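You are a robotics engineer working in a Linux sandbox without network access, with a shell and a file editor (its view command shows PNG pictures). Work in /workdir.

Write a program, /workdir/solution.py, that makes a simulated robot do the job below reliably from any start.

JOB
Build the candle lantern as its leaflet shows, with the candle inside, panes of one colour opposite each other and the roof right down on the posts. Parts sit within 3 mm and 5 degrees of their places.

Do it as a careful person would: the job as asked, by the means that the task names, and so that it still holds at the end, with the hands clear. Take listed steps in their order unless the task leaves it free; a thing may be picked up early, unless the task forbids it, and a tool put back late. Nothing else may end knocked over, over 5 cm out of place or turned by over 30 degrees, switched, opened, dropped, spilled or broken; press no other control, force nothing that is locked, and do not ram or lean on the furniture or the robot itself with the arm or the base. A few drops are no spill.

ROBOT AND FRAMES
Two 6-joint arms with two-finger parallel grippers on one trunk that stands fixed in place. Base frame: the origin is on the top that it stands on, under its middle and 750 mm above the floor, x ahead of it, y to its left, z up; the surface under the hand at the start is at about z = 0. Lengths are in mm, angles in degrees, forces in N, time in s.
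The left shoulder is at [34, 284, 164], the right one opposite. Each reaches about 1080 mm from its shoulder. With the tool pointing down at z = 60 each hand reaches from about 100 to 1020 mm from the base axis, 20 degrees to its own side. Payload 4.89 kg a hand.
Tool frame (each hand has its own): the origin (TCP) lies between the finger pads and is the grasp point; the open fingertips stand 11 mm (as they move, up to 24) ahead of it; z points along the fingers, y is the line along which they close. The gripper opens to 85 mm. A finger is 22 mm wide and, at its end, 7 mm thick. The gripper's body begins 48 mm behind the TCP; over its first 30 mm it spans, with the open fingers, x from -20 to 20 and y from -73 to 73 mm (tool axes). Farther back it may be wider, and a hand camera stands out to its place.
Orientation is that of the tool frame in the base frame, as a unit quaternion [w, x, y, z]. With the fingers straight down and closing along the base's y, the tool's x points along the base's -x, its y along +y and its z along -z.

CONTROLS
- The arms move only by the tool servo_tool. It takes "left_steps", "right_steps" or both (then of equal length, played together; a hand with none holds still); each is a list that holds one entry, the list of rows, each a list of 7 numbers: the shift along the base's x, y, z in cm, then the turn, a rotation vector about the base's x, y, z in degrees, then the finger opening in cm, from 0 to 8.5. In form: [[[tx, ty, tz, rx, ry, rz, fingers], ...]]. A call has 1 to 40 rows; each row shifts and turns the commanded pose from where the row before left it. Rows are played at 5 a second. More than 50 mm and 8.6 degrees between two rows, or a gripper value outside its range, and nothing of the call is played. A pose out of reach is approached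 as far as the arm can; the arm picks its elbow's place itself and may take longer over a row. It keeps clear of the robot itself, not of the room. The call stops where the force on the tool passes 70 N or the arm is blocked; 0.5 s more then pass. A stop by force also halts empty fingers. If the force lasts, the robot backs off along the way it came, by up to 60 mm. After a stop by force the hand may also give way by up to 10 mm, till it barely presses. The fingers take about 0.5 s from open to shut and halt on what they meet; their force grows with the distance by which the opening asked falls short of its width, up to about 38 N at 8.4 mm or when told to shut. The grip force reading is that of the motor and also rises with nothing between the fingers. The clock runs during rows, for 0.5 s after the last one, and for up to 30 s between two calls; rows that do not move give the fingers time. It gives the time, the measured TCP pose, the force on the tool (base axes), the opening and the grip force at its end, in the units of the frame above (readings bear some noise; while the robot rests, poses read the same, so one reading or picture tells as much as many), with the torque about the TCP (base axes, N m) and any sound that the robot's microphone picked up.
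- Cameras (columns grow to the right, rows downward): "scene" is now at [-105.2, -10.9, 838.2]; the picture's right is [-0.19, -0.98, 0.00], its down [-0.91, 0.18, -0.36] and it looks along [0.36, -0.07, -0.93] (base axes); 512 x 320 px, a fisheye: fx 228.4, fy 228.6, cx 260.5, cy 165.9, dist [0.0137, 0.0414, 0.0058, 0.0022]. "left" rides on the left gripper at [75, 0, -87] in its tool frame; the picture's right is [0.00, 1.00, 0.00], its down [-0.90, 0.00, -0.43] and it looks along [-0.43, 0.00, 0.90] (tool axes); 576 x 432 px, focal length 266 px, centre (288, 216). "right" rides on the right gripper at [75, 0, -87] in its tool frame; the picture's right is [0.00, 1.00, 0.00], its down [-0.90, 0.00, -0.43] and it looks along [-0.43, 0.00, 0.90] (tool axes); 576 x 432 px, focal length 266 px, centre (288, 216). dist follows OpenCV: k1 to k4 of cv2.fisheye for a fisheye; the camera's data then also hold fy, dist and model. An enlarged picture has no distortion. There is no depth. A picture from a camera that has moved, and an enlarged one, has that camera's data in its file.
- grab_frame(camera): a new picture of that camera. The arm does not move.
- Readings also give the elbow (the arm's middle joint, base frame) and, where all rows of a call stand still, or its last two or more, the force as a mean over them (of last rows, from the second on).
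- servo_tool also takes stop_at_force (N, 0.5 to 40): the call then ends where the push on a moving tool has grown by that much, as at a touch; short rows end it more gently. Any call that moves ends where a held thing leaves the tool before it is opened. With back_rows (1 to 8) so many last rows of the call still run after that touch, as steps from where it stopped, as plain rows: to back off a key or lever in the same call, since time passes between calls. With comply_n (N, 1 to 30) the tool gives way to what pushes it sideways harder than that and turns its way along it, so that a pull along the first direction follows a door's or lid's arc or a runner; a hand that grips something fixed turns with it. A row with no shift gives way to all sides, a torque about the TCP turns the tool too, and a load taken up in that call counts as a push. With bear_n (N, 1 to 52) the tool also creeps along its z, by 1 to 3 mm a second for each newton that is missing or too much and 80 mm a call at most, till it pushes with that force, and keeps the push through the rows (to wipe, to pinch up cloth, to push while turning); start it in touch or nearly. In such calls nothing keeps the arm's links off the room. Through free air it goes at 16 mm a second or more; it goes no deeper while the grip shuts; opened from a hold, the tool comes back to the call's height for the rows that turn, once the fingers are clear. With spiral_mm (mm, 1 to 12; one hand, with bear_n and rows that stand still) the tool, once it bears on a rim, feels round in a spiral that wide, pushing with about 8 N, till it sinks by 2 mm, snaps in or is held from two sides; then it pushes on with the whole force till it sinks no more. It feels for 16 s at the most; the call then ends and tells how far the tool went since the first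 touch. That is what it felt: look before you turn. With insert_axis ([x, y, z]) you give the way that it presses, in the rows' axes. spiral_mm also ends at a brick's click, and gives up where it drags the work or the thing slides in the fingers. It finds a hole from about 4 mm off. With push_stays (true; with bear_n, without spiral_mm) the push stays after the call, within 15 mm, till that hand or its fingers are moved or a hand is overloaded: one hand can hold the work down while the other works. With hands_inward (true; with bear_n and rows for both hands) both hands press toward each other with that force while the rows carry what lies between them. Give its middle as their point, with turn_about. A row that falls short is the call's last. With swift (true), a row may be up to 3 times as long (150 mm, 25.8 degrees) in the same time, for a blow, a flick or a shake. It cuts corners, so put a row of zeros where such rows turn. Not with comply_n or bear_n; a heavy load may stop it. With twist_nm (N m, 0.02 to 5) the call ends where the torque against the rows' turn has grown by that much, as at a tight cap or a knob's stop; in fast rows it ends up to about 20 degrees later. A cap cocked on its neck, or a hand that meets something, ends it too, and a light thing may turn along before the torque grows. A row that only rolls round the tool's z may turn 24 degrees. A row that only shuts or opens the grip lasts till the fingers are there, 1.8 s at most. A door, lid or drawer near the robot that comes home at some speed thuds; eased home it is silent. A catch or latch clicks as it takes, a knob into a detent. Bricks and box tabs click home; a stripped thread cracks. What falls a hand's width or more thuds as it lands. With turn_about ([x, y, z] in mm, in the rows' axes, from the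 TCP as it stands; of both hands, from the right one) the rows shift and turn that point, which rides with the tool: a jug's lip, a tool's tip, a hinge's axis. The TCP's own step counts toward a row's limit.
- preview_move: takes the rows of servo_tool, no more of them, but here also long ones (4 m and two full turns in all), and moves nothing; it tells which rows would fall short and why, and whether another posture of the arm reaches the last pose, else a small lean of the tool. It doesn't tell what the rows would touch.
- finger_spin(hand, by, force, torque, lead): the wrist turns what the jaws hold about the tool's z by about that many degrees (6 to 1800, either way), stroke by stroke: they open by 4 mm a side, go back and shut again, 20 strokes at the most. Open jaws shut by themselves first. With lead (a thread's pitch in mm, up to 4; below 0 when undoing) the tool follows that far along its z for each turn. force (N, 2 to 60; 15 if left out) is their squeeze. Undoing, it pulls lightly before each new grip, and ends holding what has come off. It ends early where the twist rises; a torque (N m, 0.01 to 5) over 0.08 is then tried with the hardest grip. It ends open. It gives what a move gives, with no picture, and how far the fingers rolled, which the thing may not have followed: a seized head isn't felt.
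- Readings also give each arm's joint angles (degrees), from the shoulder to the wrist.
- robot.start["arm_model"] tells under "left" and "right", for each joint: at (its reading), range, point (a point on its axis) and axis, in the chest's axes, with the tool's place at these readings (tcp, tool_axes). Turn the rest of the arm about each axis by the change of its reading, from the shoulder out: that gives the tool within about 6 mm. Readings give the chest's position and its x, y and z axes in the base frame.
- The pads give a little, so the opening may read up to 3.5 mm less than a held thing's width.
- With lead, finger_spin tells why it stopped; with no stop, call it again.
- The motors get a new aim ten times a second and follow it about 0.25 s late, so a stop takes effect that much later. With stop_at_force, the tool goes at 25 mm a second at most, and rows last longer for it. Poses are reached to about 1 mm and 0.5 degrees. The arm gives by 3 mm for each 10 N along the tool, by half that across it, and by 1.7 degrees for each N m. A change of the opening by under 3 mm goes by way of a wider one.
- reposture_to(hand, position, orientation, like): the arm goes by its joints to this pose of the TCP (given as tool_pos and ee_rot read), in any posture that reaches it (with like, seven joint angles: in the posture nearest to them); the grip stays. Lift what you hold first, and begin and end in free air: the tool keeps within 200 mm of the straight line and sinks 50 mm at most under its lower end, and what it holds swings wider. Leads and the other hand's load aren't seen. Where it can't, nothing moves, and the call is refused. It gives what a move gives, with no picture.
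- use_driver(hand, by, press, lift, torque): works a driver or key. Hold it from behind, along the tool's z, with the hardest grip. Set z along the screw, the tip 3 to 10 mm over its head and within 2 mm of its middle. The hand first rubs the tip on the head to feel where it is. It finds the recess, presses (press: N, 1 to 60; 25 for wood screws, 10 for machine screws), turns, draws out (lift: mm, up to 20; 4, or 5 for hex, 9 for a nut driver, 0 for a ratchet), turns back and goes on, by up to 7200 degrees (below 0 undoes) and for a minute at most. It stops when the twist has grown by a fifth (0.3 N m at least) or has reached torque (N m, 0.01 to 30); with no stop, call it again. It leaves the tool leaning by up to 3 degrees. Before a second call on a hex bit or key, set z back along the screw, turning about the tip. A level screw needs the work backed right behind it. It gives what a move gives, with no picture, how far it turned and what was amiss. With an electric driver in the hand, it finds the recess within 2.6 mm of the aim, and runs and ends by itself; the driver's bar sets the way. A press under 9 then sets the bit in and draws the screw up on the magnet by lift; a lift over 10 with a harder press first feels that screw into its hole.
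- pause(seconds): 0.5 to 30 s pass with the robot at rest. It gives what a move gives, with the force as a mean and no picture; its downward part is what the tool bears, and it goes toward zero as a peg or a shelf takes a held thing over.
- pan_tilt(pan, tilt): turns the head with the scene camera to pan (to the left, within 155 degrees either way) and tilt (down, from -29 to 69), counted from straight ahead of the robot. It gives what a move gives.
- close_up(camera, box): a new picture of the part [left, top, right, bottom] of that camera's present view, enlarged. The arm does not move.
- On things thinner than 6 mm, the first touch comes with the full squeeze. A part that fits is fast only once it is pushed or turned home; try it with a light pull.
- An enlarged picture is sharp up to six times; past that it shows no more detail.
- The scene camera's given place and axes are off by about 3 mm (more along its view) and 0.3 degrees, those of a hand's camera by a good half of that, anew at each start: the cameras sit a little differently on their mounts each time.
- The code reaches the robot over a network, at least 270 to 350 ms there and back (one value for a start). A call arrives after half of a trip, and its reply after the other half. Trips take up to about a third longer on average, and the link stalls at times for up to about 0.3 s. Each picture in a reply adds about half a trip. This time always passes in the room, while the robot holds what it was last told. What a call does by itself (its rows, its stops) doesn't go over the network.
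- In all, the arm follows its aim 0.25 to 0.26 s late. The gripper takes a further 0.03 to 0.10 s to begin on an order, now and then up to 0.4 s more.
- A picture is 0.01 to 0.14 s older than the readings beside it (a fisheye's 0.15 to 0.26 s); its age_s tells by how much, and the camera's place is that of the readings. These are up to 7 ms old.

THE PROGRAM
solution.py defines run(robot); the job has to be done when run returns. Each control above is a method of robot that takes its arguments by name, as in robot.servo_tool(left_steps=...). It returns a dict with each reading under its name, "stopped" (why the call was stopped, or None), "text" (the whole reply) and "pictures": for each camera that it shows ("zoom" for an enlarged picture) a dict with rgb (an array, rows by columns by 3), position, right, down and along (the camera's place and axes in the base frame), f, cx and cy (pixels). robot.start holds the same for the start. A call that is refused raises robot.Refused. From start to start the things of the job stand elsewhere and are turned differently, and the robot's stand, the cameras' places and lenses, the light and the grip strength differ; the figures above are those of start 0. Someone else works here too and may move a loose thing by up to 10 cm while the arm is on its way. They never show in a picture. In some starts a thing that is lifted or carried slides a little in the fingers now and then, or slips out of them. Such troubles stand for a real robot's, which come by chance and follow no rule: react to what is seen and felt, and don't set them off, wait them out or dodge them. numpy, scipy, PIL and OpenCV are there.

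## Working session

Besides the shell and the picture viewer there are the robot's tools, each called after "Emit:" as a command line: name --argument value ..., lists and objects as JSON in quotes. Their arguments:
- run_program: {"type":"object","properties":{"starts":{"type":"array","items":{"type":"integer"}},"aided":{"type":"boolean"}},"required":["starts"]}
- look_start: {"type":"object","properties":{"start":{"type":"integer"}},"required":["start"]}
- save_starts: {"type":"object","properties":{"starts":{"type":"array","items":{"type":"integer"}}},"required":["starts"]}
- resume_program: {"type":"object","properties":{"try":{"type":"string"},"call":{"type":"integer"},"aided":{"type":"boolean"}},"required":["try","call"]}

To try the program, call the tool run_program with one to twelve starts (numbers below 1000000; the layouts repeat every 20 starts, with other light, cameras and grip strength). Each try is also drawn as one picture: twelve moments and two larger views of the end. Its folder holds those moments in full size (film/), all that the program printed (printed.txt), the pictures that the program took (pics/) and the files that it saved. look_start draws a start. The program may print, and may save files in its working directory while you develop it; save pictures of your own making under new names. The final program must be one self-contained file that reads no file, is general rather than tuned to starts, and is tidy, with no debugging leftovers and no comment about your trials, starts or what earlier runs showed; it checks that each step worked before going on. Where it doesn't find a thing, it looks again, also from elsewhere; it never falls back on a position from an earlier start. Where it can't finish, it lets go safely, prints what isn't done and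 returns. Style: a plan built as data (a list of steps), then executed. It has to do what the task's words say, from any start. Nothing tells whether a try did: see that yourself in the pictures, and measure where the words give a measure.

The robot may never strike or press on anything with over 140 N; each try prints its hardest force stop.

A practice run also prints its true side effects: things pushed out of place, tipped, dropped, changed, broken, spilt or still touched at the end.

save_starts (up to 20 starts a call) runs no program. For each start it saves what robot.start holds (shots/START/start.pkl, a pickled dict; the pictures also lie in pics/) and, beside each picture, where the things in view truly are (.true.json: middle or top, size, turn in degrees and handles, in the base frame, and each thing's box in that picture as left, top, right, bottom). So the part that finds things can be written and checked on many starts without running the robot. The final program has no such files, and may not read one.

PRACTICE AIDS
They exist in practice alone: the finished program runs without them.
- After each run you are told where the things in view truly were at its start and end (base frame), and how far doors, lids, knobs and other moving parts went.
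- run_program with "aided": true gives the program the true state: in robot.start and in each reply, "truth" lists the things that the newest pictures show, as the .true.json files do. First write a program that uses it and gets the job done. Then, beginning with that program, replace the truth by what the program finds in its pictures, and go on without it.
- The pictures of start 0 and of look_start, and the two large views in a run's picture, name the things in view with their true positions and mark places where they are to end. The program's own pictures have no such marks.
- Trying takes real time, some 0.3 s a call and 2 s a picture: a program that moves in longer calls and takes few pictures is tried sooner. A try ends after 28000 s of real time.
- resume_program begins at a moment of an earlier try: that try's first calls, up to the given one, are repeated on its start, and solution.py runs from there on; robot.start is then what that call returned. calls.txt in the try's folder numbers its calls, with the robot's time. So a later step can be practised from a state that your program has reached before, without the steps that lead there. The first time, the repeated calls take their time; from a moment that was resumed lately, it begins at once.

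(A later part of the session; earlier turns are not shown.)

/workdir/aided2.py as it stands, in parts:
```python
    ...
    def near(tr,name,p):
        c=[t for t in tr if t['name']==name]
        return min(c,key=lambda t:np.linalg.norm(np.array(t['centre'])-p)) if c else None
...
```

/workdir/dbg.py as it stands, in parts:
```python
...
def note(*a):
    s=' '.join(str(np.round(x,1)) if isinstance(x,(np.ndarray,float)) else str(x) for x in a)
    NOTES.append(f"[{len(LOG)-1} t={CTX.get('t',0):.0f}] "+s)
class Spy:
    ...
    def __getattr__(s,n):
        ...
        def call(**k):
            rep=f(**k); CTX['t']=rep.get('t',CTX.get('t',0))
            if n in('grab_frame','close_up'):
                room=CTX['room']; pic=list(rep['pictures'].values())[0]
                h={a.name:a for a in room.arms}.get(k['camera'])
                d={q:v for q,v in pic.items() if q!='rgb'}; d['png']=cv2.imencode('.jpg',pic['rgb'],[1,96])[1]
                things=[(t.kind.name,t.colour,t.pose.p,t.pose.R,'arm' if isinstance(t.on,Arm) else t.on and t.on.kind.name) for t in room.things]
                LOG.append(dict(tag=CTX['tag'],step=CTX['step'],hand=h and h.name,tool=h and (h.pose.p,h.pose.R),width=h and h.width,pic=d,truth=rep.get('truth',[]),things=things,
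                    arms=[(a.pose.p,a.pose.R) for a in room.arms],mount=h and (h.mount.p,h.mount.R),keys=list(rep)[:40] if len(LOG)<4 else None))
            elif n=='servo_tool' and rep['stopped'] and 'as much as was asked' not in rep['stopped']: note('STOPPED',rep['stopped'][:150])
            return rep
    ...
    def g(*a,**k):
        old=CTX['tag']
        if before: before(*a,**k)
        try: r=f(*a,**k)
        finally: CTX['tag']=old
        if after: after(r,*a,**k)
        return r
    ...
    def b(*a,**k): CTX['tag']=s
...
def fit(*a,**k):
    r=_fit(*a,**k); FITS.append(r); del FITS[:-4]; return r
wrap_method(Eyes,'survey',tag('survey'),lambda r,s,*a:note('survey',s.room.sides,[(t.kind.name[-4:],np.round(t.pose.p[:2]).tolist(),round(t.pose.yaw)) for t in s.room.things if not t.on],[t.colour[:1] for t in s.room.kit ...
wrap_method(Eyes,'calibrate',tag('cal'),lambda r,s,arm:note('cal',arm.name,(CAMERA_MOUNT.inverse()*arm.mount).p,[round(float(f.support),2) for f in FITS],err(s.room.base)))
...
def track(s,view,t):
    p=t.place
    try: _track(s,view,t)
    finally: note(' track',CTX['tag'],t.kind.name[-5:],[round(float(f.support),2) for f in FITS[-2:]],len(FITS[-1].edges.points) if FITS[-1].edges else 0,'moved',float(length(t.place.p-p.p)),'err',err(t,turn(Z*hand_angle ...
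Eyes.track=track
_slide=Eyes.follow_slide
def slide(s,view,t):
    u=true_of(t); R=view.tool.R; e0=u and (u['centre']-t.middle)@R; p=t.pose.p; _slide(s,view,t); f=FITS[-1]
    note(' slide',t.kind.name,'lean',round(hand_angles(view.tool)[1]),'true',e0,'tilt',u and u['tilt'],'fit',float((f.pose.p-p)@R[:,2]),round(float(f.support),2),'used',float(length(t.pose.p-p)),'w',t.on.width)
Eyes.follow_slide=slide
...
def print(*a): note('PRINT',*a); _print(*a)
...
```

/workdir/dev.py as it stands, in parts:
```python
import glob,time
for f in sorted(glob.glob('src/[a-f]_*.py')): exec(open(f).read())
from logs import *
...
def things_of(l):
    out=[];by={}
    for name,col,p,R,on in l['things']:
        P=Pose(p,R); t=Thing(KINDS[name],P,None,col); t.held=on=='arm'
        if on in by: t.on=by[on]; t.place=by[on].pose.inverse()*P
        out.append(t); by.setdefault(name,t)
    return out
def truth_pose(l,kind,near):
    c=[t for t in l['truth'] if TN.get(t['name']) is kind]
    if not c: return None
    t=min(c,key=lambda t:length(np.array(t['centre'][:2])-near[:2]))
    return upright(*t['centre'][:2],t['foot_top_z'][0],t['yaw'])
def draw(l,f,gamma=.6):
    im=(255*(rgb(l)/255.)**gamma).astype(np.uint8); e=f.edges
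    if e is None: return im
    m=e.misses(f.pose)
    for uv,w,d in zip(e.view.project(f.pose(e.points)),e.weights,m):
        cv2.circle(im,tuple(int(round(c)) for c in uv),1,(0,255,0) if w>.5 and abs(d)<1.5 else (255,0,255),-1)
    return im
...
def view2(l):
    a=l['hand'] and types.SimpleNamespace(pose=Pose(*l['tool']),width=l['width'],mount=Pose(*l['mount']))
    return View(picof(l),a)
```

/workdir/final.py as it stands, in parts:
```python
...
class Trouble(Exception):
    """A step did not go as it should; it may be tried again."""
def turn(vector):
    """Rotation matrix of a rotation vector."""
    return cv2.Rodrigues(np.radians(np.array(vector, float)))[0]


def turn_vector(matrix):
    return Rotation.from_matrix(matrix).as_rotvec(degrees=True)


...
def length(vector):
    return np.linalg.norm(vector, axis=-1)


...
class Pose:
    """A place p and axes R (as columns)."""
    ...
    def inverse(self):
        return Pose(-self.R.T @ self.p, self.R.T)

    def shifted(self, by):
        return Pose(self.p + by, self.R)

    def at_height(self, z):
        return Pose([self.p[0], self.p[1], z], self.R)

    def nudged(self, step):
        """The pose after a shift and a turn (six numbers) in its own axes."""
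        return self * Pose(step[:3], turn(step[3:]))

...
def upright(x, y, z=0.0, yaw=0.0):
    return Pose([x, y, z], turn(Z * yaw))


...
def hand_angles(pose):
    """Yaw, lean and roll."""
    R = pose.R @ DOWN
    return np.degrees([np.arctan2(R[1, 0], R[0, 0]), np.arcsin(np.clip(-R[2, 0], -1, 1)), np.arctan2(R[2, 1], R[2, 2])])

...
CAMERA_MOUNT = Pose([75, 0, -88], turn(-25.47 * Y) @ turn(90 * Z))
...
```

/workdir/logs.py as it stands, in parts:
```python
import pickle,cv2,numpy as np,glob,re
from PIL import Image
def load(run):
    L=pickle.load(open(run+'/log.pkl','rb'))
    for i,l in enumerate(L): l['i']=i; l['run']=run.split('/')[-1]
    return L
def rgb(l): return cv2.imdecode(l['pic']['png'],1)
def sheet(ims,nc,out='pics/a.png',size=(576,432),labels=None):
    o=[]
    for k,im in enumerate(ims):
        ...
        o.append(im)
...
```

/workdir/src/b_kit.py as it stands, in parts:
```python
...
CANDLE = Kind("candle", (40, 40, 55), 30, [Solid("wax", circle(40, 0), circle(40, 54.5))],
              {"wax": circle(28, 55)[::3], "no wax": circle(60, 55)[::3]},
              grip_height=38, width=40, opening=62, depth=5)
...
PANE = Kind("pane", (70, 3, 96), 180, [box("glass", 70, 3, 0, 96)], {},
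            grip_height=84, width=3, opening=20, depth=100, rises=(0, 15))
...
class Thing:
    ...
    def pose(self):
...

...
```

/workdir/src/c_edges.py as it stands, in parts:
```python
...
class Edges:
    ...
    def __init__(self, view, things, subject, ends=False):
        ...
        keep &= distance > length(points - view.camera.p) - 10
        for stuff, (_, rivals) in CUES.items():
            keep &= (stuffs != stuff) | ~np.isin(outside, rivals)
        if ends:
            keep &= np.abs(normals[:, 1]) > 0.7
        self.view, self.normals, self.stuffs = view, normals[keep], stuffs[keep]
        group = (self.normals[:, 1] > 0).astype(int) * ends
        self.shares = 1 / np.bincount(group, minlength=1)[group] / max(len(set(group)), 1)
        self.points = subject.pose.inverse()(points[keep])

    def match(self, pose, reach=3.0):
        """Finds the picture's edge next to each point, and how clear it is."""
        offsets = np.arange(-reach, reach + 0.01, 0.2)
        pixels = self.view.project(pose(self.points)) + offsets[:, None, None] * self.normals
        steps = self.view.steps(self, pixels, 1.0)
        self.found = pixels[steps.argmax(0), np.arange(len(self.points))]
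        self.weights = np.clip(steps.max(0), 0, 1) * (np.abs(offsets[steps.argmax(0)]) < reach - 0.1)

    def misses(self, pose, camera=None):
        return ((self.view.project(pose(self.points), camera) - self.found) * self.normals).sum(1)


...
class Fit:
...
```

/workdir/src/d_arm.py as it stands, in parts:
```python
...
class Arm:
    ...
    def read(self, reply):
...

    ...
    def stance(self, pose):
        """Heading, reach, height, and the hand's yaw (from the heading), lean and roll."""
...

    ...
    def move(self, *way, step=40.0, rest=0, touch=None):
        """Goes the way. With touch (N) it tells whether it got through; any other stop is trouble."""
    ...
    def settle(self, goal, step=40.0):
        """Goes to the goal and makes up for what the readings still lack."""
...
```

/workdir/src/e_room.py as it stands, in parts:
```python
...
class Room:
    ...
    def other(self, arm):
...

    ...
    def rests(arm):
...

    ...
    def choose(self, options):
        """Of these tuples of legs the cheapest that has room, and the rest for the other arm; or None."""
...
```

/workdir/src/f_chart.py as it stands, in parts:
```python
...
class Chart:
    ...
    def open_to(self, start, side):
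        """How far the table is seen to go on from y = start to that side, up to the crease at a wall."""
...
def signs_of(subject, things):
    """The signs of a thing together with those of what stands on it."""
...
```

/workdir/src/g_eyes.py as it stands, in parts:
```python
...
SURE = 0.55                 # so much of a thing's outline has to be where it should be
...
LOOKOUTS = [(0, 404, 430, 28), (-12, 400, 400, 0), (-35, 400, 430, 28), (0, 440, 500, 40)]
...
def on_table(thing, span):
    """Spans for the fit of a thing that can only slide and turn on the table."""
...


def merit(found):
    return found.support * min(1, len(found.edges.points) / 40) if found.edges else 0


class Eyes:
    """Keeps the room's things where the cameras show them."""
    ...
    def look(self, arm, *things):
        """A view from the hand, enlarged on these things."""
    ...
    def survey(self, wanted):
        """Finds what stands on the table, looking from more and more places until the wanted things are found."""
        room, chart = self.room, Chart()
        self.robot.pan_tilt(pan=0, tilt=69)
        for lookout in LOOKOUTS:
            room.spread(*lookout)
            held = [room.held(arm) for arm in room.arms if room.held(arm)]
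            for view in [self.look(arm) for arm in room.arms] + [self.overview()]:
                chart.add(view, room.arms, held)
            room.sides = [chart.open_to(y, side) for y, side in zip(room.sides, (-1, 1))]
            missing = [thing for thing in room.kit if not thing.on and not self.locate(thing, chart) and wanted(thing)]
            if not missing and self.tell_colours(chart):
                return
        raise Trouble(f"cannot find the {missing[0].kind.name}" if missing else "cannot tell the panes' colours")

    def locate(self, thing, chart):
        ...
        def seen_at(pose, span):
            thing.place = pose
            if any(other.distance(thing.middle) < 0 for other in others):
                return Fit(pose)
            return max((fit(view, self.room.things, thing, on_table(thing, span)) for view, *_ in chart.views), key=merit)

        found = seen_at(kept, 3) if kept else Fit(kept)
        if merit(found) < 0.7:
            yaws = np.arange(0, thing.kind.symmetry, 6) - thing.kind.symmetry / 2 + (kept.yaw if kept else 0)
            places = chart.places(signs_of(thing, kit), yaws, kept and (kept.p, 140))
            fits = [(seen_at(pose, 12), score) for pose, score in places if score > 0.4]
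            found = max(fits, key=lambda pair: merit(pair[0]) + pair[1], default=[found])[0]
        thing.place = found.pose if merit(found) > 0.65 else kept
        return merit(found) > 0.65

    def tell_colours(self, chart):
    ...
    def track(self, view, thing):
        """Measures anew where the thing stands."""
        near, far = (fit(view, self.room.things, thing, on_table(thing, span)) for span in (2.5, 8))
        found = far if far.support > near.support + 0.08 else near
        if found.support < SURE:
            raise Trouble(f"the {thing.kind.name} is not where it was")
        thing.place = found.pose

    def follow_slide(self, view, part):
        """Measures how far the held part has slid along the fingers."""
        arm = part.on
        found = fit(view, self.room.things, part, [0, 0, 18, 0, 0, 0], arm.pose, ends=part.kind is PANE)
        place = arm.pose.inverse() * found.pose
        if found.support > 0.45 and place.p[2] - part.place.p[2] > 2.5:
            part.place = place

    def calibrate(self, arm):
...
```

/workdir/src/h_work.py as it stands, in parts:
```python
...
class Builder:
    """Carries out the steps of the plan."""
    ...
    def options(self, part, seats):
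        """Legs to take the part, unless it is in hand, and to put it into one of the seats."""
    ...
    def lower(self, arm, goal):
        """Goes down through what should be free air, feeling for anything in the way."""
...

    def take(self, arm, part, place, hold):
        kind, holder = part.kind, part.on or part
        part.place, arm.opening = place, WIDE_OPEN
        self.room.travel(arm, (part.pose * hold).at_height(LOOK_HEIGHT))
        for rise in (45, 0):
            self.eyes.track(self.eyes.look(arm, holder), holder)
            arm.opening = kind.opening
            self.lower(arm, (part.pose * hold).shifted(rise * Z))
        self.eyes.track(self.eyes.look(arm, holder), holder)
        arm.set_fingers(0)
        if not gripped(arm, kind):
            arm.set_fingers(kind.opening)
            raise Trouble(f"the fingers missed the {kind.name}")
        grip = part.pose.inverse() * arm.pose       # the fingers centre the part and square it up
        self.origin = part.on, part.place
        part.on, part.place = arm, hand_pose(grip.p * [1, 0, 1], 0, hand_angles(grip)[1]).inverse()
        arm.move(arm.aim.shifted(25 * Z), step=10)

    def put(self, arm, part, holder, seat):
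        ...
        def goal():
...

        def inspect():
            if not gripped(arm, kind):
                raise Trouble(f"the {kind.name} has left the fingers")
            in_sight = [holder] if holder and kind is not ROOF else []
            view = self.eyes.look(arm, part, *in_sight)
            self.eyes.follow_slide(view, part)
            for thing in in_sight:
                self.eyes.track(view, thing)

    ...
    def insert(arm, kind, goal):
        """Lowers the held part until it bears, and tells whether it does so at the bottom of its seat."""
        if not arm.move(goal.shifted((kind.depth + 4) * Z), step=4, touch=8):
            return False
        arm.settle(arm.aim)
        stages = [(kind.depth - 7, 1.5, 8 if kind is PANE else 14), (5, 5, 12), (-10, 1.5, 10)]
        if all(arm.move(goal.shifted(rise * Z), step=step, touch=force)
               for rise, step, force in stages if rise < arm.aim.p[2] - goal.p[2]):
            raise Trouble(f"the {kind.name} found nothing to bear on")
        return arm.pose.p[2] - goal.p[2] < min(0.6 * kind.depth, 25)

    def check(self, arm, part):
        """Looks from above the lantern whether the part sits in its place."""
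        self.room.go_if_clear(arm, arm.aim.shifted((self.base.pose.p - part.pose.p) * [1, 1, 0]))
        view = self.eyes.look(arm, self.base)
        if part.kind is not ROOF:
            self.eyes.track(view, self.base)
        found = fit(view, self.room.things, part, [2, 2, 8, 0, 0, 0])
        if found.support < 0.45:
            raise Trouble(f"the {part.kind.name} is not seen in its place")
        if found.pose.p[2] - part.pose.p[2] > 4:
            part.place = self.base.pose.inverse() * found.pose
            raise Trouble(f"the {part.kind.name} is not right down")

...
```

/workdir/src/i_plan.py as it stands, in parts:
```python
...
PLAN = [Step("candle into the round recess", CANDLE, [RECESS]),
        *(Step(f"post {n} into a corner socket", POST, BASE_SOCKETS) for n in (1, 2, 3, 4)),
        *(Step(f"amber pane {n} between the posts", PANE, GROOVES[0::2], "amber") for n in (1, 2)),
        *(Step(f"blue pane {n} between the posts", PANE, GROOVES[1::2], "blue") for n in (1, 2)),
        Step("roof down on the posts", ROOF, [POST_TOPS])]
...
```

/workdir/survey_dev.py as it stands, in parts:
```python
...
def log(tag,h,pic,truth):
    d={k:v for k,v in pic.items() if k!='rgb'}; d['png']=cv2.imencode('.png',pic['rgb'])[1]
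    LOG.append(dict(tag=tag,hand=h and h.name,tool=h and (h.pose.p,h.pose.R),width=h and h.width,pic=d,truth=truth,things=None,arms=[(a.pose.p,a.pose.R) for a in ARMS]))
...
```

View /workdir/pics/a.png

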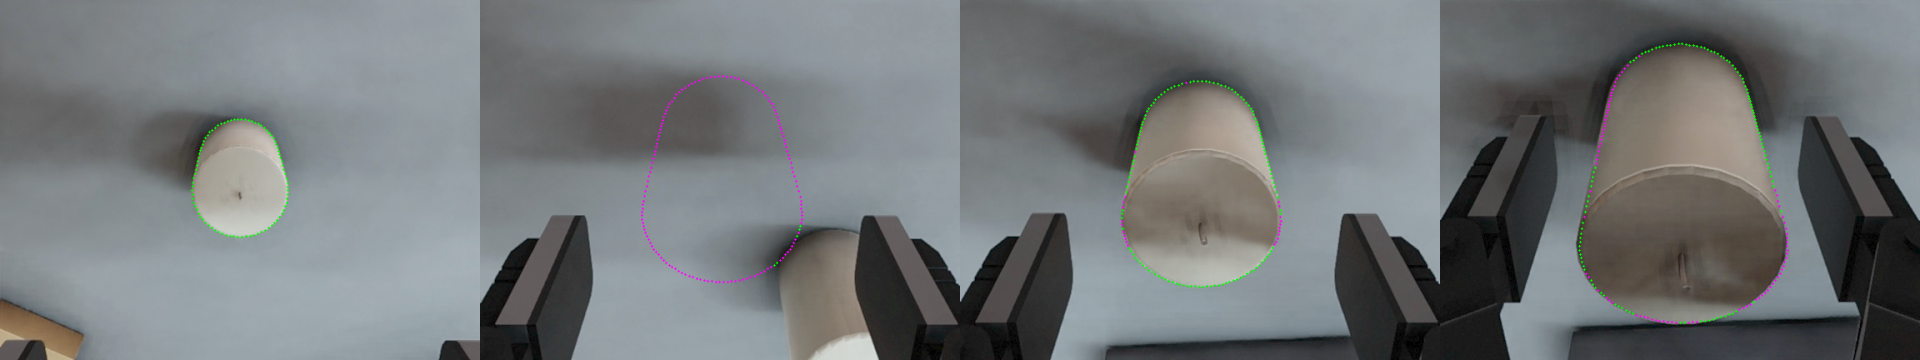

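```bash
cd /workdir && cat > ed.py <<'E'
def sub(f,a,b,n=1):
    s=open(f).read(); assert a in s,(f,a); open(f,'w').write(s.replace(a,b,n))
E
python3 - <<'E'
from ed import sub
sub('src/c_edges.py','''        self.points = subject.pose.inverse()(points[keep])
''','''        self.points = subject.pose.inverse()(points[keep])
        play = np.where(self.stuffs == "dark", 0.9, 0.4)        # the posts stand loosely in their sockets
        self.slack = np.maximum(1, play * view.f / length(points[keep] - view.camera.p))
''')
sub('src/c_edges.py','''offsets[:, None, None] * self.normals
''','''np.outer(offsets, self.slack)[..., None] * self.normals
''')
sub('src/c_edges.py','''self.found) * self.normals).sum(1)''','''self.found) * self.normals).sum(1) / self.slack''')
sub('src/g_eyes.py','''            room.sides = [chart.open_to(y, side) for y, side in zip(room.sides, (-1, 1))]
''','''            if lookout is LOOKOUTS[0] and not room.things:
                room.sides = [side * max(side * y, side * chart.open_to(side * 400, side))
                              for y, side in zip(room.sides, (-1, 1))]
''')
sub('src/g_eyes.py','''            return max((fit(view, self.room.things, thing, on_table(thing, span)) for view, *_ in chart.views), key=merit)

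        found = seen_at(kept, 3) if kept else Fit(kept)
        if merit(found) < 0.7:
            yaws = np.arange(0, thing.kind.symmetry, 6) - thing.kind.symmetry / 2 + (kept.yaw if kept else 0)
            places = chart.places(signs_of(thing, kit), yaws, kept and (kept.p, 140))
            fits = [(seen_at(pose, 12), score) for pose, score in places if score > 0.4]
            found = max(fits, key=lambda pair: merit(pair[0]) + pair[1], default=[found])[0]
        thing.place = found.pose if merit(found) > 0.65 else kept
        return merit(found) > 0.65
''','''            fits = [fit(view, self.room.things, thing, on_table(thing, span)) for view, *_ in chart.views]
            return max(fits, key=lambda one: merit(one) + 0.25 * (merit(one) > 0.65 and bool(one.edges.view.hand)))

        if kept and merit(seen_at(kept, 2.5)) > 0.7:
            return True
        yaws = np.arange(0, thing.kind.symmetry, 6) - thing.kind.symmetry / 2 + (kept.yaw if kept else 0)
        places = chart.places(signs_of(thing, kit), yaws, kept and (kept.p, 140))
        fits = [(seen_at(pose, 12), score) for pose, score in places if score > 0.4]
        found = max(fits, key=lambda pair: merit(pair[0]) + pair[1], default=[Fit(kept)])[0]
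        thing.place = found.pose if merit(found) > 0.65 else kept
        return merit(found) > 0.65
''')
sub('src/g_eyes.py','''    def follow_slide(self, view, part):
        """Measures how far the held part has slid along the fingers."""
        arm = part.on
        found = fit(view, self.room.things, part, [0, 0, 18, 0, 0, 0], arm.pose, ends=part.kind is PANE)
        place = arm.pose.inverse() * found.pose
        if found.support > 0.45 and place.p[2] - part.place.p[2] > 2.5:
            part.place = place
''','''    def confirm(self, view, thing):
        """Makes sure, from too close to measure well, that the thing has stayed where it was."""
        found = fit(view, self.room.things, thing, on_table(thing, 2.5))
        if found.support < 0.3 or length(found.pose.p - thing.pose.p) > 3.5:
            raise Trouble(f"the {thing.kind.name} has moved")

    def follow_slide(self, view, part, sideways=False):
        """Measures how far the held part has slid along the fingers or, with its height known, sideways."""
        arm = part.on
        pivot, spans = (part.pose, [5, 0, 0, 0, 0, 0]) if sideways else (arm.pose, [0, 0, 18, 0, 0, 0])
        found = fit(view, self.room.things, part, spans, pivot, ends=part.kind is PANE)
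        slide = pivot.inverse()(found.pose.p) - pivot.inverse()(part.pose.p)
        if found.support > 0.45 and (abs(slide[0]) > 1 or slide[2] > 2.5):
            part.place = arm.pose.inverse() * found.pose
''')
sub('src/h_work.py','''        for rise in (45, 0):
            self.eyes.track(self.eyes.look(arm, holder), holder)
            arm.opening = kind.opening
            self.lower(arm, (part.pose * hold).shifted(rise * Z))
        self.eyes.track(self.eyes.look(arm, holder), holder)
''','''        self.eyes.track(self.eyes.look(arm, holder), holder)
        arm.opening = kind.opening
        for rise in (45, 0):
            self.lower(arm, (part.pose * hold).shifted(rise * Z))
            self.eyes.confirm(self.eyes.look(arm, holder), holder)
''')
sub('src/h_work.py','''        def inspect():
''','''        def inspect(sideways=False):
''')
sub('src/h_work.py','''self.eyes.follow_slide(view, part)''','''self.eyes.follow_slide(view, part, sideways)''')
sub('src/h_work.py','''            inspect()
            if self.insert(arm, kind, goal().shifted(turn(Z * hand_angles(goal())[0]) @ [*probe, 0])):
                break
            arm.move(arm.aim.at_height(goal().p[2] + kind.depth + 15), step=10)
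''','''            inspect(sideways=any(probe))
            short = self.insert(arm, kind, goal().shifted(turn(Z * hand_angles(goal())[0]) @ [*probe, 0]))
            if short < min(0.6 * kind.depth, 25):
                break
            if kind.depth + 1 < short < kind.depth + 10:        # it bears on the seat's rim, so it has slid
                part.place = part.place.shifted((short - kind.depth) * Z)
            arm.move(arm.aim.shifted(12 * Z), step=6)
''')
sub('src/h_work.py','''        """Lowers the held part until it bears, and tells whether it does so at the bottom of its seat."""
        if not arm.move(goal.shifted((kind.depth + 4) * Z), step=4, touch=8):
            return False
        arm.settle(arm.aim)
        stages = [(kind.depth - 7, 1.5, 8 if kind is PANE else 14), (5, 5, 12), (-10, 1.5, 10)]
        if all(arm.move(goal.shifted(rise * Z), step=step, touch=force)
               for rise, step, force in stages if rise < arm.aim.p[2] - goal.p[2]):
            raise Trouble(f"the {kind.name} found nothing to bear on")
        return arm.pose.p[2] - goal.p[2] < min(0.6 * kind.depth, 25)
''','''        """Lowers the held part until it bears, and tells how far short of the goal that is."""
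        if arm.move(goal.shifted((kind.depth + 4) * Z), step=2, touch=6):
            arm.settle(arm.aim)
            stages = [(kind.depth - 7, 1.5, 8 if kind is PANE else 14), (5, 5, 12), (-10, 1.5, 10)]
            if all(arm.move(goal.shifted(rise * Z), step=step, touch=force)
                   for rise, step, force in stages if rise < arm.aim.p[2] - goal.p[2]):
                raise Trouble(f"the {kind.name} found nothing to bear on")
        return arm.pose.p[2] - goal.p[2]
''')
sub('src/h_work.py','''        if found.pose.p[2] - part.pose.p[2] > 4:
            part.place = self.base.pose.inverse() * found.pose
''','''        if found.pose.p[2] - part.pose.p[2] > max(4, part.kind.depth / 3):
''')
sub('dbg.py','''def slide(s,view,t):''','''def slide(s,view,t,side=False):''')
sub('dbg.py','''_slide(s,view,t); f''','''_slide(s,view,t,side); f''')
sub('dbg.py',''''fit',float((f.pose.p-p)@R[:,2]),''',''''fit',((f.pose.p-p)@R)[::2],''')
sub('dbg.py','''' insert' if r else ' JAM\'''','''' insert' if r<min(.6*kind.depth,25) else ' JAM\'''')
sub('dbg.py','''_slide=Eyes''','''_confirm=Eyes.confirm
def confirm(s,view,t):
    try: _confirm(s,view,t)
    finally: note(' confirm',t.kind.name[-5:],round(float(FITS[-1].support),2),float(length(FITS[-1].pose.p-t.pose.p)))
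Eyes.confirm=confirm
_slide=Eyes''')
sub('dbg.py',"'survey',s.room.sides,","'survey',np.array(s.room.sides),")
E
cat > t22.py <<'E'
exec(open('dev.py').read())
import sys
S={};bad=[]
for r in sorted(glob.glob('runs/'+sys.argv[1])):
    L=load(r)
    for l in L:
        if l['tag'] not in ('take','put','check') or 'roof' in l['step'] and l['tag']!='take': continue
        T=things_of(l); v=view2(l)
        t=T[0] if l['tag']!='take' else min([t for t in T if not t.on],key=lambda t:length((t.pose.p-v.tool.p)[:2]))
        tr=truth_pose(l,t.kind,t.pose.p)
        if tr is None or length(tr.p-t.pose.p)>2: continue
        f=fit(v,T,t,[2.5,2.5,0,0,0,2.5*(t.kind is not CANDLE)]); e=(f.pose.p-tr.p)@v.tool.R
        p0=t.place; t.place=p0.nudged([9,12,0,0,0,0]); g=fit(v,T,t,[2.5,2.5,0,0,0,2.5*(t.kind is not CANDLE)])
        S.setdefault((l['tag'],t.kind.name,l['step'][:4],v.tool.p[2]>180),[]).append((e[0],e[1],f.support,g.support))
        if f.support<.62: bad.append((draw(l,f),f"{r[-7:]} {l['i']} {l['tag']} {f.support:.2f}"))
np.set_printoptions(precision=2,suppress=True,linewidth=200)
for k,v in S.items(): v=np.array(v); print(str(k).ljust(42),len(v),'mean',v.mean(0),'sd',v.std(0)[:2],'max',abs(v).max(0)[[0,1,3]],'min',v.min(0)[2:3])
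if bad: sheet([b[0] for b in bad[:8]],4,size=(480,360),labels=[b[1] for b in bad[:8]])
print(len(bad))
E
python3 t22.py '018*'
```

```text
('take', 'candle', 'cand', np.False_)      10 mean [-0.76 -0.08  0.87  0.05] sd [0.46 0.24] max [1.47 0.46 0.15] min [0.66]
('put', 'base', 'cand', np.True_)          3 mean [0.12 0.34 1.   0.12] sd [0.45 0.33] max [0.7  0.68 0.16] min [1.]
('put', 'base', 'cand', np.False_)         4 mean [-0.22 -0.11  0.96  0.06] sd [0.55 0.25] max [0.72 0.33 0.12] min [0.94]
('check', 'base', 'cand', np.True_)        4 mean [0.01 0.21 0.99 0.08] sd [0.46 0.44] max [0.72 0.92 0.12] min [0.98]
('take', 'post block', 'post', np.True_)   14 mean [-0.02  0.12  0.87  0.1 ] sd [0.49 0.26] max [0.92 0.57 0.17] min [0.66]
('take', 'post block', 'post', np.False_)  32 mean [-0.34  0.01  0.86  0.12] sd [0.59 0.34] max [1.34 0.66 0.26] min [0.65]
('put', 'base', 'post', np.True_)          16 mean [0.13 0.11 0.96 0.18] sd [0.47 0.46] max [1.17 0.83 0.42] min [0.87]
('put', 'base', 'post', np.False_)         17 mean [-0.09  0.14  0.95  0.18] sd [0.51 0.33] max [0.99 0.6  0.3 ] min [0.88]
('check', 'base', 'post', np.True_)        16 mean [0.02 0.09 0.93 0.15] sd [0.39 0.27] max [0.94 0.55 0.2 ] min [0.86]
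('take', 'pane rack', 'ambe', np.False_)   16 mean [-0.05  0.23  0.76  0.01] sd [0.43 0.36] max [0.78 1.07 0.09] min [0.65]
('put', 'base', 'ambe', np.True_)          16 mean [-0.07  0.06  0.87  0.22] sd [0.42 0.28] max [0.83 0.62 0.36] min [0.81]
('check', 'base', 'ambe', np.True_)        8 mean [-0.16 -0.1   0.88  0.17] sd [0.31 0.2 ] max [0.6  0.43 0.23] min [0.79]
('take', 'pane rack', 'ambe', np.True_)    5 mean [-0.08  0.49  0.74  0.  ] sd [0.28 0.3 ] max [0.49 0.9  0.01] min [0.66]
('take', 'pane rack', 'blue', np.True_)    7 mean [-0.04  0.19  0.75  0.  ] sd [0.39 0.36] max [0.73 0.61 0.01] min [0.65]
('take', 'pane rack', 'blue', np.False_)   14 mean [-0.07  0.17  0.76  0.  ] sd [0.48 0.42] max [1.   0.86 0.01] min [0.68]
('put', 'base', 'blue', np.True_)          44 mean [-0.12  0.01  0.79  0.25] sd [0.66 1.11] max [2.6  4.2  0.39] min [0.5]
('check', 'base', 'blue', np.True_)        12 mean [-0.41 -0.13  0.72  0.29] sd [0.34 0.67] max [0.91 1.38 0.37] min [0.64]
('take', 'base', 'blue', np.False_)        14 mean [-0.5  -0.13  0.81  0.45] sd [0.34 0.57] max [0.99 1.02 0.57] min [0.78]
('take', 'roof', 'roof', np.True_)         2 mean [-0.01  0.15  0.87  0.  ] sd [0.6  0.37] max [0.61 0.52 0.  ] min [0.75]
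('take', 'roof', 'roof', np.False_)        4 mean [-0.56 -0.    0.8   0.04] sd [0.49 0.59] max [1.23 0.94 0.08] min [0.66]
('take', 'candle', 'cand', np.True_)       1 mean [0.14 0.12 1.   0.01] sd [0. 0.] max [0.14 0.12 0.01] min [1.]
('take', 'base', 'blue', np.True_)         2 mean [-0.09  0.52  0.83  0.43] sd [0.14 0.02] max [0.23 0.53 0.44] min [0.82]
4
```

View /workdir/pics/a.png

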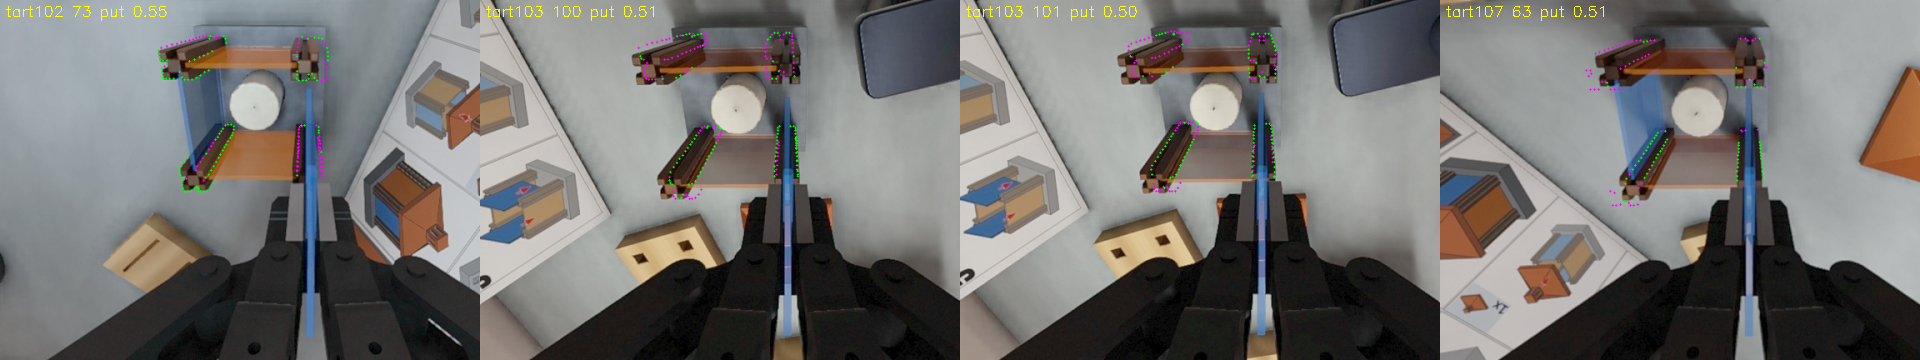

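```bash
cd /workdir && python3 - <<'E'
from ed import sub
sub('src/g_eyes.py','''        near, far = (fit(view, self.room.things, thing, on_table(thing, span)) for span in (2.5, 8))
        found = far if far.support > near.support + 0.08 else near
        if found.support < SURE:
''','''        found = refit(view, self.room.things, thing, (0.8, 3, 8))
        if found.support < SURE:
''')
sub('src/g_eyes.py','''        found = fit(view, self.room.things, thing, on_table(thing, 2.5))
        if found.support < 0.3''','''        found = refit(view, self.room.things, thing, (0.8, 2))
        if found.support < 0.3''')
sub('src/g_eyes.py','''def merit(found):''','''def refit(view, things, thing, spans):
    """The best fit within these spans; a wider one has to be clearly better."""
    fits = {span: fit(view, things, thing, on_table(thing, span)) for span in spans}
    return fits[max(spans, key=lambda span: fits[span].support - 0.01 * span)]


def merit(found):''')
sub('dbg.py','FITS[-2:]','FITS[-3:]')
sub('dbg.py',"cv2.imencode('.jpg',pic['rgb'],[1,96])","cv2.imencode('.png',pic['rgb'])")
sub('dbg.py',"round(float(FITS[-1].support),2),float(length(FITS[-1].pose.p-t.pose.p)))","[round(float(f.support),2) for f in FITS[-2:]],float(length(FITS[-1].pose.p-t.pose.p)))")
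sub('dev.py',"src/[a-f]_*.py","src/[a-i]_*.py")
sub('t22.py',"f=fit(v,T,t,[2.5,2.5,0,0,0,2.5*(t.kind is not CANDLE)]);","f=refit(v,T,t,(.8,3,8));")
sub('t22.py',"p0=t.place; t.place=p0.nudged([9,12,0,0,0,0]); g=fit(v,T,t,[2.5,2.5,0,0,0,2.5*(t.kind is not CANDLE)])","g=f")
sub('t22.py',"if l['tag'] not in","if l['step'][:4] not in sys.argv[2:] or l['tag'] not in")
E
python3 t22.py '018*' blue; du -sh runs; df -h /workdir | tail -1
cat > t4.py <<'E'
exec(open('dev.py').read())
import json,sys
class Fake:
    class Refused(Exception): pass
    def __init__(s,i): s.start=pickle.load(open(f'shots/{i}/start.pkl','rb'))
    def preview_move(s,**k): return {'text':'every row is in reach'}
def truth(i):
    d={}
    for f in glob.glob(f'shots/{i}/pics/*.true.json'):
        for t in json.load(open(f))['things']: d.setdefault(t['name'],{})[tuple(t['centre'])]=t
    return {k:list(v.values()) for k,v in d.items()}
WALL={0:-592,4:-640,8:-592,1:-640,2:-640,11:-588,17:-740,16:-840}
def setup(i):
    b=Builder(Fake(i)); room=b.room; T=truth(i); tp=lambda t: upright(*t['centre'][:2],0,t['yaw'])
    base,block,rack,candle,roof=room.kit[:5]
    base.place=tp(T['lantern base'][0])
    P=np.array([t['centre'] for t in T['lantern post']]).mean(0); block.place=upright(P[0],P[1],0,T['lantern post'][0]['yaw'])
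    if 'pane block' in T: rack.place=tp(T['pane block'][0])
    elif i==0: rack.place=upright(248.5,-295,0,-82)
    else:
        P=np.array([t['centre'] for t in T['lantern pane']]).mean(0); rack.place=upright(P[0],P[1],0,T['lantern pane'][0]['yaw'])
    candle.place=tp(T['lantern candle'][0]); roof.place=tp(T['lantern roof'][0])
    for t,c in zip(room.kit[-4:],('amber','blue','blue','amber')): t.colour=c
    room.sides=[min(room.sides[0],WALL.get(i,-540)),736]
    for arm in room.arms: arm.aim=arm.pose=room.rests(arm)[1]
    return b
def plan(b):
    room=b.room; out=[]
    for step in PLAN:
        seats=[s for s in step.seats if all(length(s.p-p.place.p)>1 for p in b.built)]
        parts=[t for t in room.kit if (t.kind,t.colour)==(step.kind,step.colour) and t not in b.built]
        for part in parts:
            r=room.choose(b.options(part,seats))
            if r: break
        b.built.append(part)
        if r is None: out.append(f'{step.kind.name}:NONE{np.round(part.pose.p[:2])}'); part.on=b.base; part.place=seats[0]; continue
        (a,c),rest=r; arm=a.arm; o=room.other(arm); o.aim=o.pose=rest; hold=a.note[1]
        out.append(f'{step.kind.name[:2]}:{arm.name[0]}{hand_angles(hold)[1]:.0f}{"^" if hold.p[2]>step.kind.grip_height+10 else ""}/{-o.side*o.stance(rest)[0]:.0f}')
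        part.on=b.base; part.place=c.note[0]; arm.aim=arm.pose=room.rests(arm)[1]
    return out
if __name__=='__main__':
  for i in map(int,sys.argv[1:]):
    b=setup(i); t0=time.time(); print(i,' '.join(plan(b)),f'front {b.room.front:.0f} {time.time()-t0:.1f}s',flush=True)
E
python3 t4.py $(seq 0 19)
```

```text
('take', 'pane rack', 'blue', np.True_)    7 mean [-0.18  0.18  0.76  0.76] sd [0.28 0.35] max [0.63 0.58 0.85] min [0.65]
('take', 'pane rack', 'blue', np.False_)   14 mean [-0.12  0.16  0.76  0.76] sd [0.47 0.43] max [1.   0.86 0.81] min [0.71]
('put', 'base', 'blue', np.True_)          44 mean [-0.16  0.03  0.79  0.79] sd [0.75 1.32] max [3.8 5.4 0.9] min [0.47]
('check', 'base', 'blue', np.True_)        12 mean [-0.38 -0.12  0.73  0.73] sd [0.33 0.67] max [0.88 1.4  0.86] min [0.68]
('take', 'base', 'blue', np.False_)        14 mean [-0.48 -0.13  0.81  0.81] sd [0.34 0.56] max [0.97 1.   0.83] min [0.79]
('take', 'base', 'blue', np.True_)         2 mean [-0.06  0.52  0.83  0.83] sd [0.13 0.03] max [0.19 0.55 0.85] min [0.81]
3
1013M	runs
/dev/vda        252G  2.5G   79G   4% /
0 ca:l-0/0 po:l-0/0 po:l-0/0 po:l-0/0 po:r-0/-0 pa:l-0/40 pa:r-0/-0 pa:r8/-0 pa:r-0/-0 ro:r-0/-0 front 618 2.2s
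1 ca:r32/-0 po:l-0/0 po:l-0/0 po:l-0/0 po:l-0/0 pa:l-24/20 pa:r-0/-0 pa:l-8/0 pa:r-0/-0 ro:l-0/0 front 569 3.6s
2 ca:r-0/-0 po:l-0/0 po:l-0/0 po:r-0/-0 po:r-0/-0 pa:r-0/-0 pa:r-0/-0 pa:r-0/-0 pa:r-0/-0 ro:r-0/-0 front 609 1.5s
3 ca:l-0/40 po:l-0/40 po:l-0/40 po:l-0/40 po:l-0/40 pa:l-0/40 pa:r-0/-0 pa:l-0/0 pa:l-0/0 ro:l-0/0 front 586 2.9s
4 ca:r-0/-0 po:l-0/0 po:l-0/0 po:l-0/0 po:r-0/-0 pa:r-0/-0 pa:r-0/-0 pa:r-0/-0 pa:r-0/-0 ro:r-0/-0 front 647 2.0s
5 ca:l-0/0 po:l-0/0 po:l-0/0 po:l-0/0 po:l-0/0 pa:r-0/-0 pa:r-0/-0 pa:r-0/-0 pa:r-0/-0 ro:r-0/-0 front 580 1.9s
6 ca:l-0/0 po:l-0/0 po:l-0/0 po:l-0/0 po:l-0/0 pa:r-0/-0 pa:r-0/-0 pa:r-0/-0 pa:r-0/-0 ro:l-0/0 front 650 1.8s
7 ca:l-0/0 po:l-0/0 po:l-0/0 po:l-0/0 po:l-0/0 pa:r-0/-0 pa:r-0/-0 pa:r-0/-0 pa:r-0/-0 ro:l-0/0 front 584 1.9s
8 ca:l-0/0 po:l-0/0 po:l-0/0 po:l-0/0 po:l-0/0 pa:l-0/20 pa:r-0/-0 pa:l-0/0 pa:r-0/-0 ro:r-0/-0 front 631 2.5s
9 ca:r-0/-0 po:l-0/0 po:l-0/0 po:l-0/0 po:l-0/0 pa:r-0/-0 pa:r-0/-0 pa:r-0/-0 pa:r-0/-0 ro:l-0/0 front 624 1.7s
10 ca:l8/0 po:l-0/0 po:l-0/0 po:r-0/-0 po:l-0/0 pa:l-0/20 pa:l-0/20 pa:r-0/-0 pa:r-0/-0 ro:l-0/0 front 574 2.2s
11 ca:l-0/40 po:l-0/40 po:l-0/40 po:l-0/40 po:l-0/40 pa:r-0/-0 pa:r-0/-0 pa:r-0/-0 pa:l-0/-12 ro:l-0/-12 front 601 3.1s
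12 ca:l-0/0 po:l-0/0 po:l-0/0 po:l-0/0 po:l-0/0 pa:r-0/-0 pa:r-0/-0 pa:r-0/-0 pa:r-0/-0 ro:l-0/0 front 651 1.7s
13 ca:r-0/-0 po:l-0/0 po:l-0/0 po:l-0/0 po:l-0/0 pa:l-0/0 pa:r-0/-0 pa:r-0/-0 pa:r-0/-0 ro:r-0/-0 front 667 1.6s
14 ca:r-0/-0 po:l-0/0 po:l-0/0 po:l-0/0 po:l-0/0 pa:l-0/0 pa:r-0/-0 pa:r-0/-0 pa:r-0/-0 ro:r-0/-0 front 656 1.7s
15 ca:r-0/-0 po:l-0/0 po:l-0/0 po:l-0/0 po:l-0/0 pa:r-0/-0 pa:r-0/-0 pa:r-0/-0 pa:r-0/-0 ro:r-0/-0 front 589 1.7s
16 ca:r8/-0 po:r-0/-0 po:r-0/-0 po:r-0/-0 po:r-0/-0 pa:r8/-0 pa:r-0/-0 pa:r-0/-0 pa:r-0/-0 ro:r24/-0 front 610 2.2s
17 ca:r8/-0 po:r-0/-0 po:r-0/-0 po:r-0/-0 po:r-0/-0 pa:r24/-0 pa:r-0/-0 pa:r-0/-0 pa:r-0/-0 ro:r-0/-0 front 612 2.1s
18 ca:r-0/-0 po:l-0/0 po:l-0/0 po:l-0/0 po:l-0/0 pa:l-0/0 pa:r-0/-0 pa:r-0/-0 pa:r-0/-0 ro:r-0/-0 front 576 1.7s
19 ca:r-0/-0 po:l-0/0 po:l-0/0 po:l-0/0 po:l-0/0 pa:r-0/-0 pa:r-0/-0 pa:r-0/-0 pa:r-0/-0 ro:l-0/0 front 686 1.7s
```

```bash
cd /workdir && python3 - <<'E'
exec(open('dev.py').read())
ims=[];lab=[]
for r,i in (('102',73),('103',100),('107',63)):
    L=load('runs/018_start'+r); l=L[i]; T=things_of(l); v=view2(l); t=T[0]
    for sp in (.8,3):
        f=fit(v,T,t,on_table(t,sp)); d=t.pose.inverse()*f.pose; print(r,sp,np.round(d.p,1),round(d.yaw,1),round(f.support,2))
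        if sp==.8: ims.append(cv2.resize(draw(l,f)[10:250,130:450],(960,720))); lab.append(r)
    print([(u['name'][-4:],np.round(t.pose.inverse()(u['centre'])).tolist(),u['tilt']) for u in l['truth'] if u['name'] in('lantern post','lantern base')])
sheet(ims,3,size=(640,480),labels=lab)
E
```

```text
102 0.8 [ 0.7 -0.3  0. ] -0.4 0.4
102 3 [2.1 0.1 0. ] -0.3 0.55
[('base', [-0.0, 1.0, 14.0], 0), ('post', [40.0, -39.0, 69.0], 0), ('post', [-40.0, 41.0, 69.0], 0), ('post', [40.0, 41.0, 69.0], 0), ('post', [-41.0, -40.0, 69.0], 0)]
103 0.8 [-0.4 -0.1  0. ] 0.9 0.41
103 3 [-2.5 -0.4  0. ] -0.8 0.47
[('base', [1.0, 0.0, 14.0], 0), ('post', [-39.0, 40.0, 69.0], 0), ('post', [-38.0, -41.0, 69.0], 0), ('post', [41.0, -40.0, 69.0], 0), ('post', [40.0, 41.0, 69.0], 0)]
107 0.8 [1.3 0.8 0. ] -0.7 0.42
107 3 [3.2 1.7 0. ] 0.5 0.53
[('base', [-1.0, -1.0, 14.0], 0), ('post', [39.0, -41.0, 69.0], 0), ('post', [-42.0, 40.0, 69.0], 0), ('post', [-41.0, -41.0, 69.0], 0), ('post', [40.0, 40.0, 69.0], 0)]
```

View /workdir/pics/a.png

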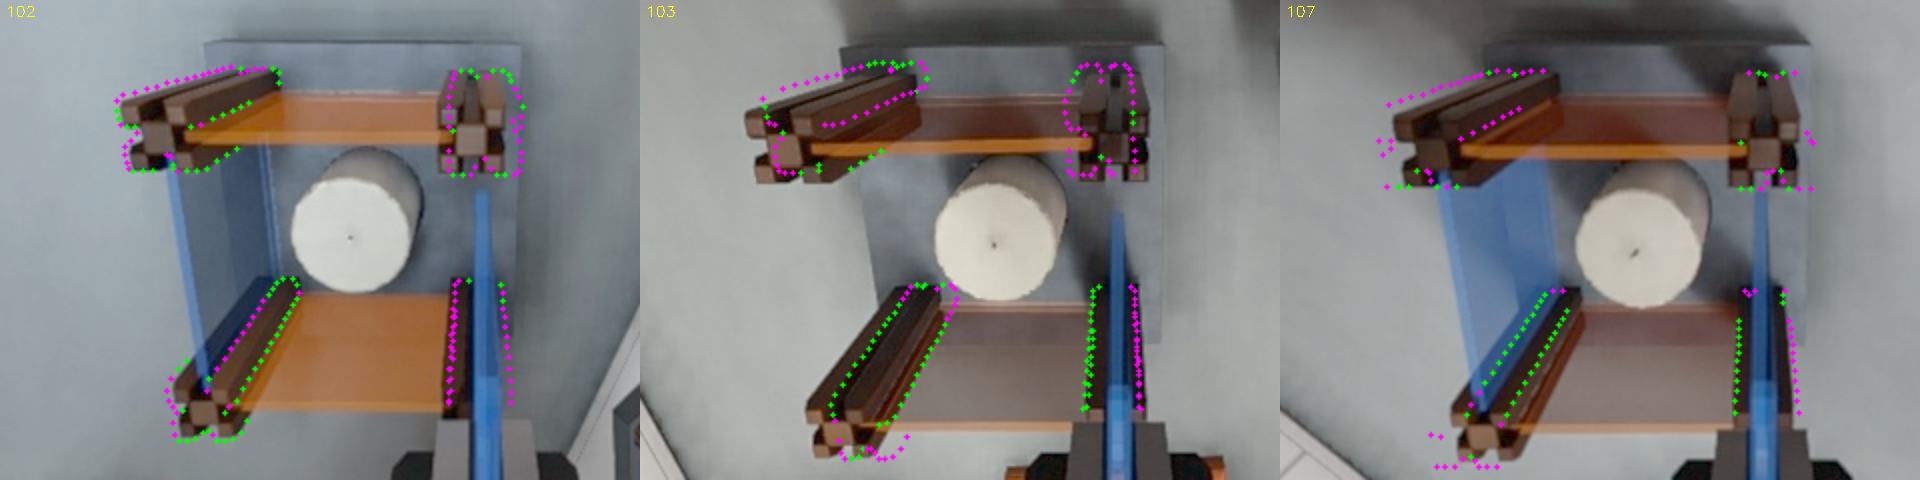

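```bash
cd /workdir && python3 - <<'E'
exec(open('dev.py').read())
np.set_printoptions(precision=2,suppress=True,linewidth=200)
for r,idx in (('102',[72,73,77]),('103',[99,100,101]),('107',[62,63])):
    L=load('runs/018_start'+r); D={}
    for l in L:
        if not l['hand']: continue
        p=l['pic']; cam=Pose(p['position'],np.transpose([p[a] for a in('right','down','along')]))
        d=Pose(*l['tool']).inverse()*cam; d=CAMERA_MOUNT.inverse()*d
        D[l['i']]=np.r_[d.p,turn_vector(d.R)]
    A=np.array(list(D.values())); print(r,'mean',A.mean(0),'sd',A.std(0),'max',abs(A-A.mean(0)).max(0))
    for i in idx: l=L[i]; print('  ',i,D[i],l['pic']['age_s'],l['pic']['f'],l['pic']['cx'],l['pic']['cy'],rgb(l).shape,l['tool'][0])
E
```

```text
102 mean [ 0.38  0.07  0.2  -0.03 -0.04 -0.01] sd [0.58 0.63 0.59 0.05 0.06 0.05] max [1.23 1.47 1.25 0.11 0.14 0.14]
   72 [ 0.17  0.97  0.77  0.04 -0.04 -0.09] 0.043 408.2 350.2 164.5 (432, 576, 3) [ 352.8 -325.8   91.8]
   73 [ 0.64 -0.8   0.08 -0.01 -0.07  0.01] 0.039 381.7 369.2 190.1 (432, 576, 3) [427.3 -42.9 239. ]
   77 [ 0.88 -0.78 -0.03 -0.02 -0.02  0.08] 0.04 382.7 364.3 190.1 (432, 576, 3) [424.1 -43.9 238.8]
103 mean [-0.37 -0.4  -0.01  0.04  0.02  0.05] sd [0.37 0.54 0.49 0.07 0.08 0.06] max [1.08 0.95 1.04 0.21 0.2  0.15]
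   99 [-0.82  0.24  0.53  0.    0.06  0.05] 0.04 377.6 372.6 183.3 (432, 576, 3) [130.8  29.3 227.4]
   100 [-0.71  0.2   0.63  0.05  0.1   0.12] 0.024 376.4 368.0 184.1 (432, 576, 3) [130.1  29.8 227.3]
   101 [-0.55  0.08  0.63 -0.04  0.09  0.04] 0.019 382.7 360.7 180.0 (432, 576, 3) [131.5  23.8 239.5]
107 mean [0.08 0.16 0.11 0.07 0.01 0.05] sd [0.79 0.52 0.46 0.05 0.08 0.05] max [1.36 1.35 1.01 0.15 0.2  0.13]
   62 [0.44 0.44 0.6  0.05 0.13 0.17] 0.037 389.2 362.0 184.5 (432, 576, 3) [255.6  -4.7 240.1]
   63 [1.05 0.39 0.85 0.02 0.01 0.12] 0.027 387.8 368.3 185.4 (432, 576, 3) [254.7  -5.9 227.3]
```

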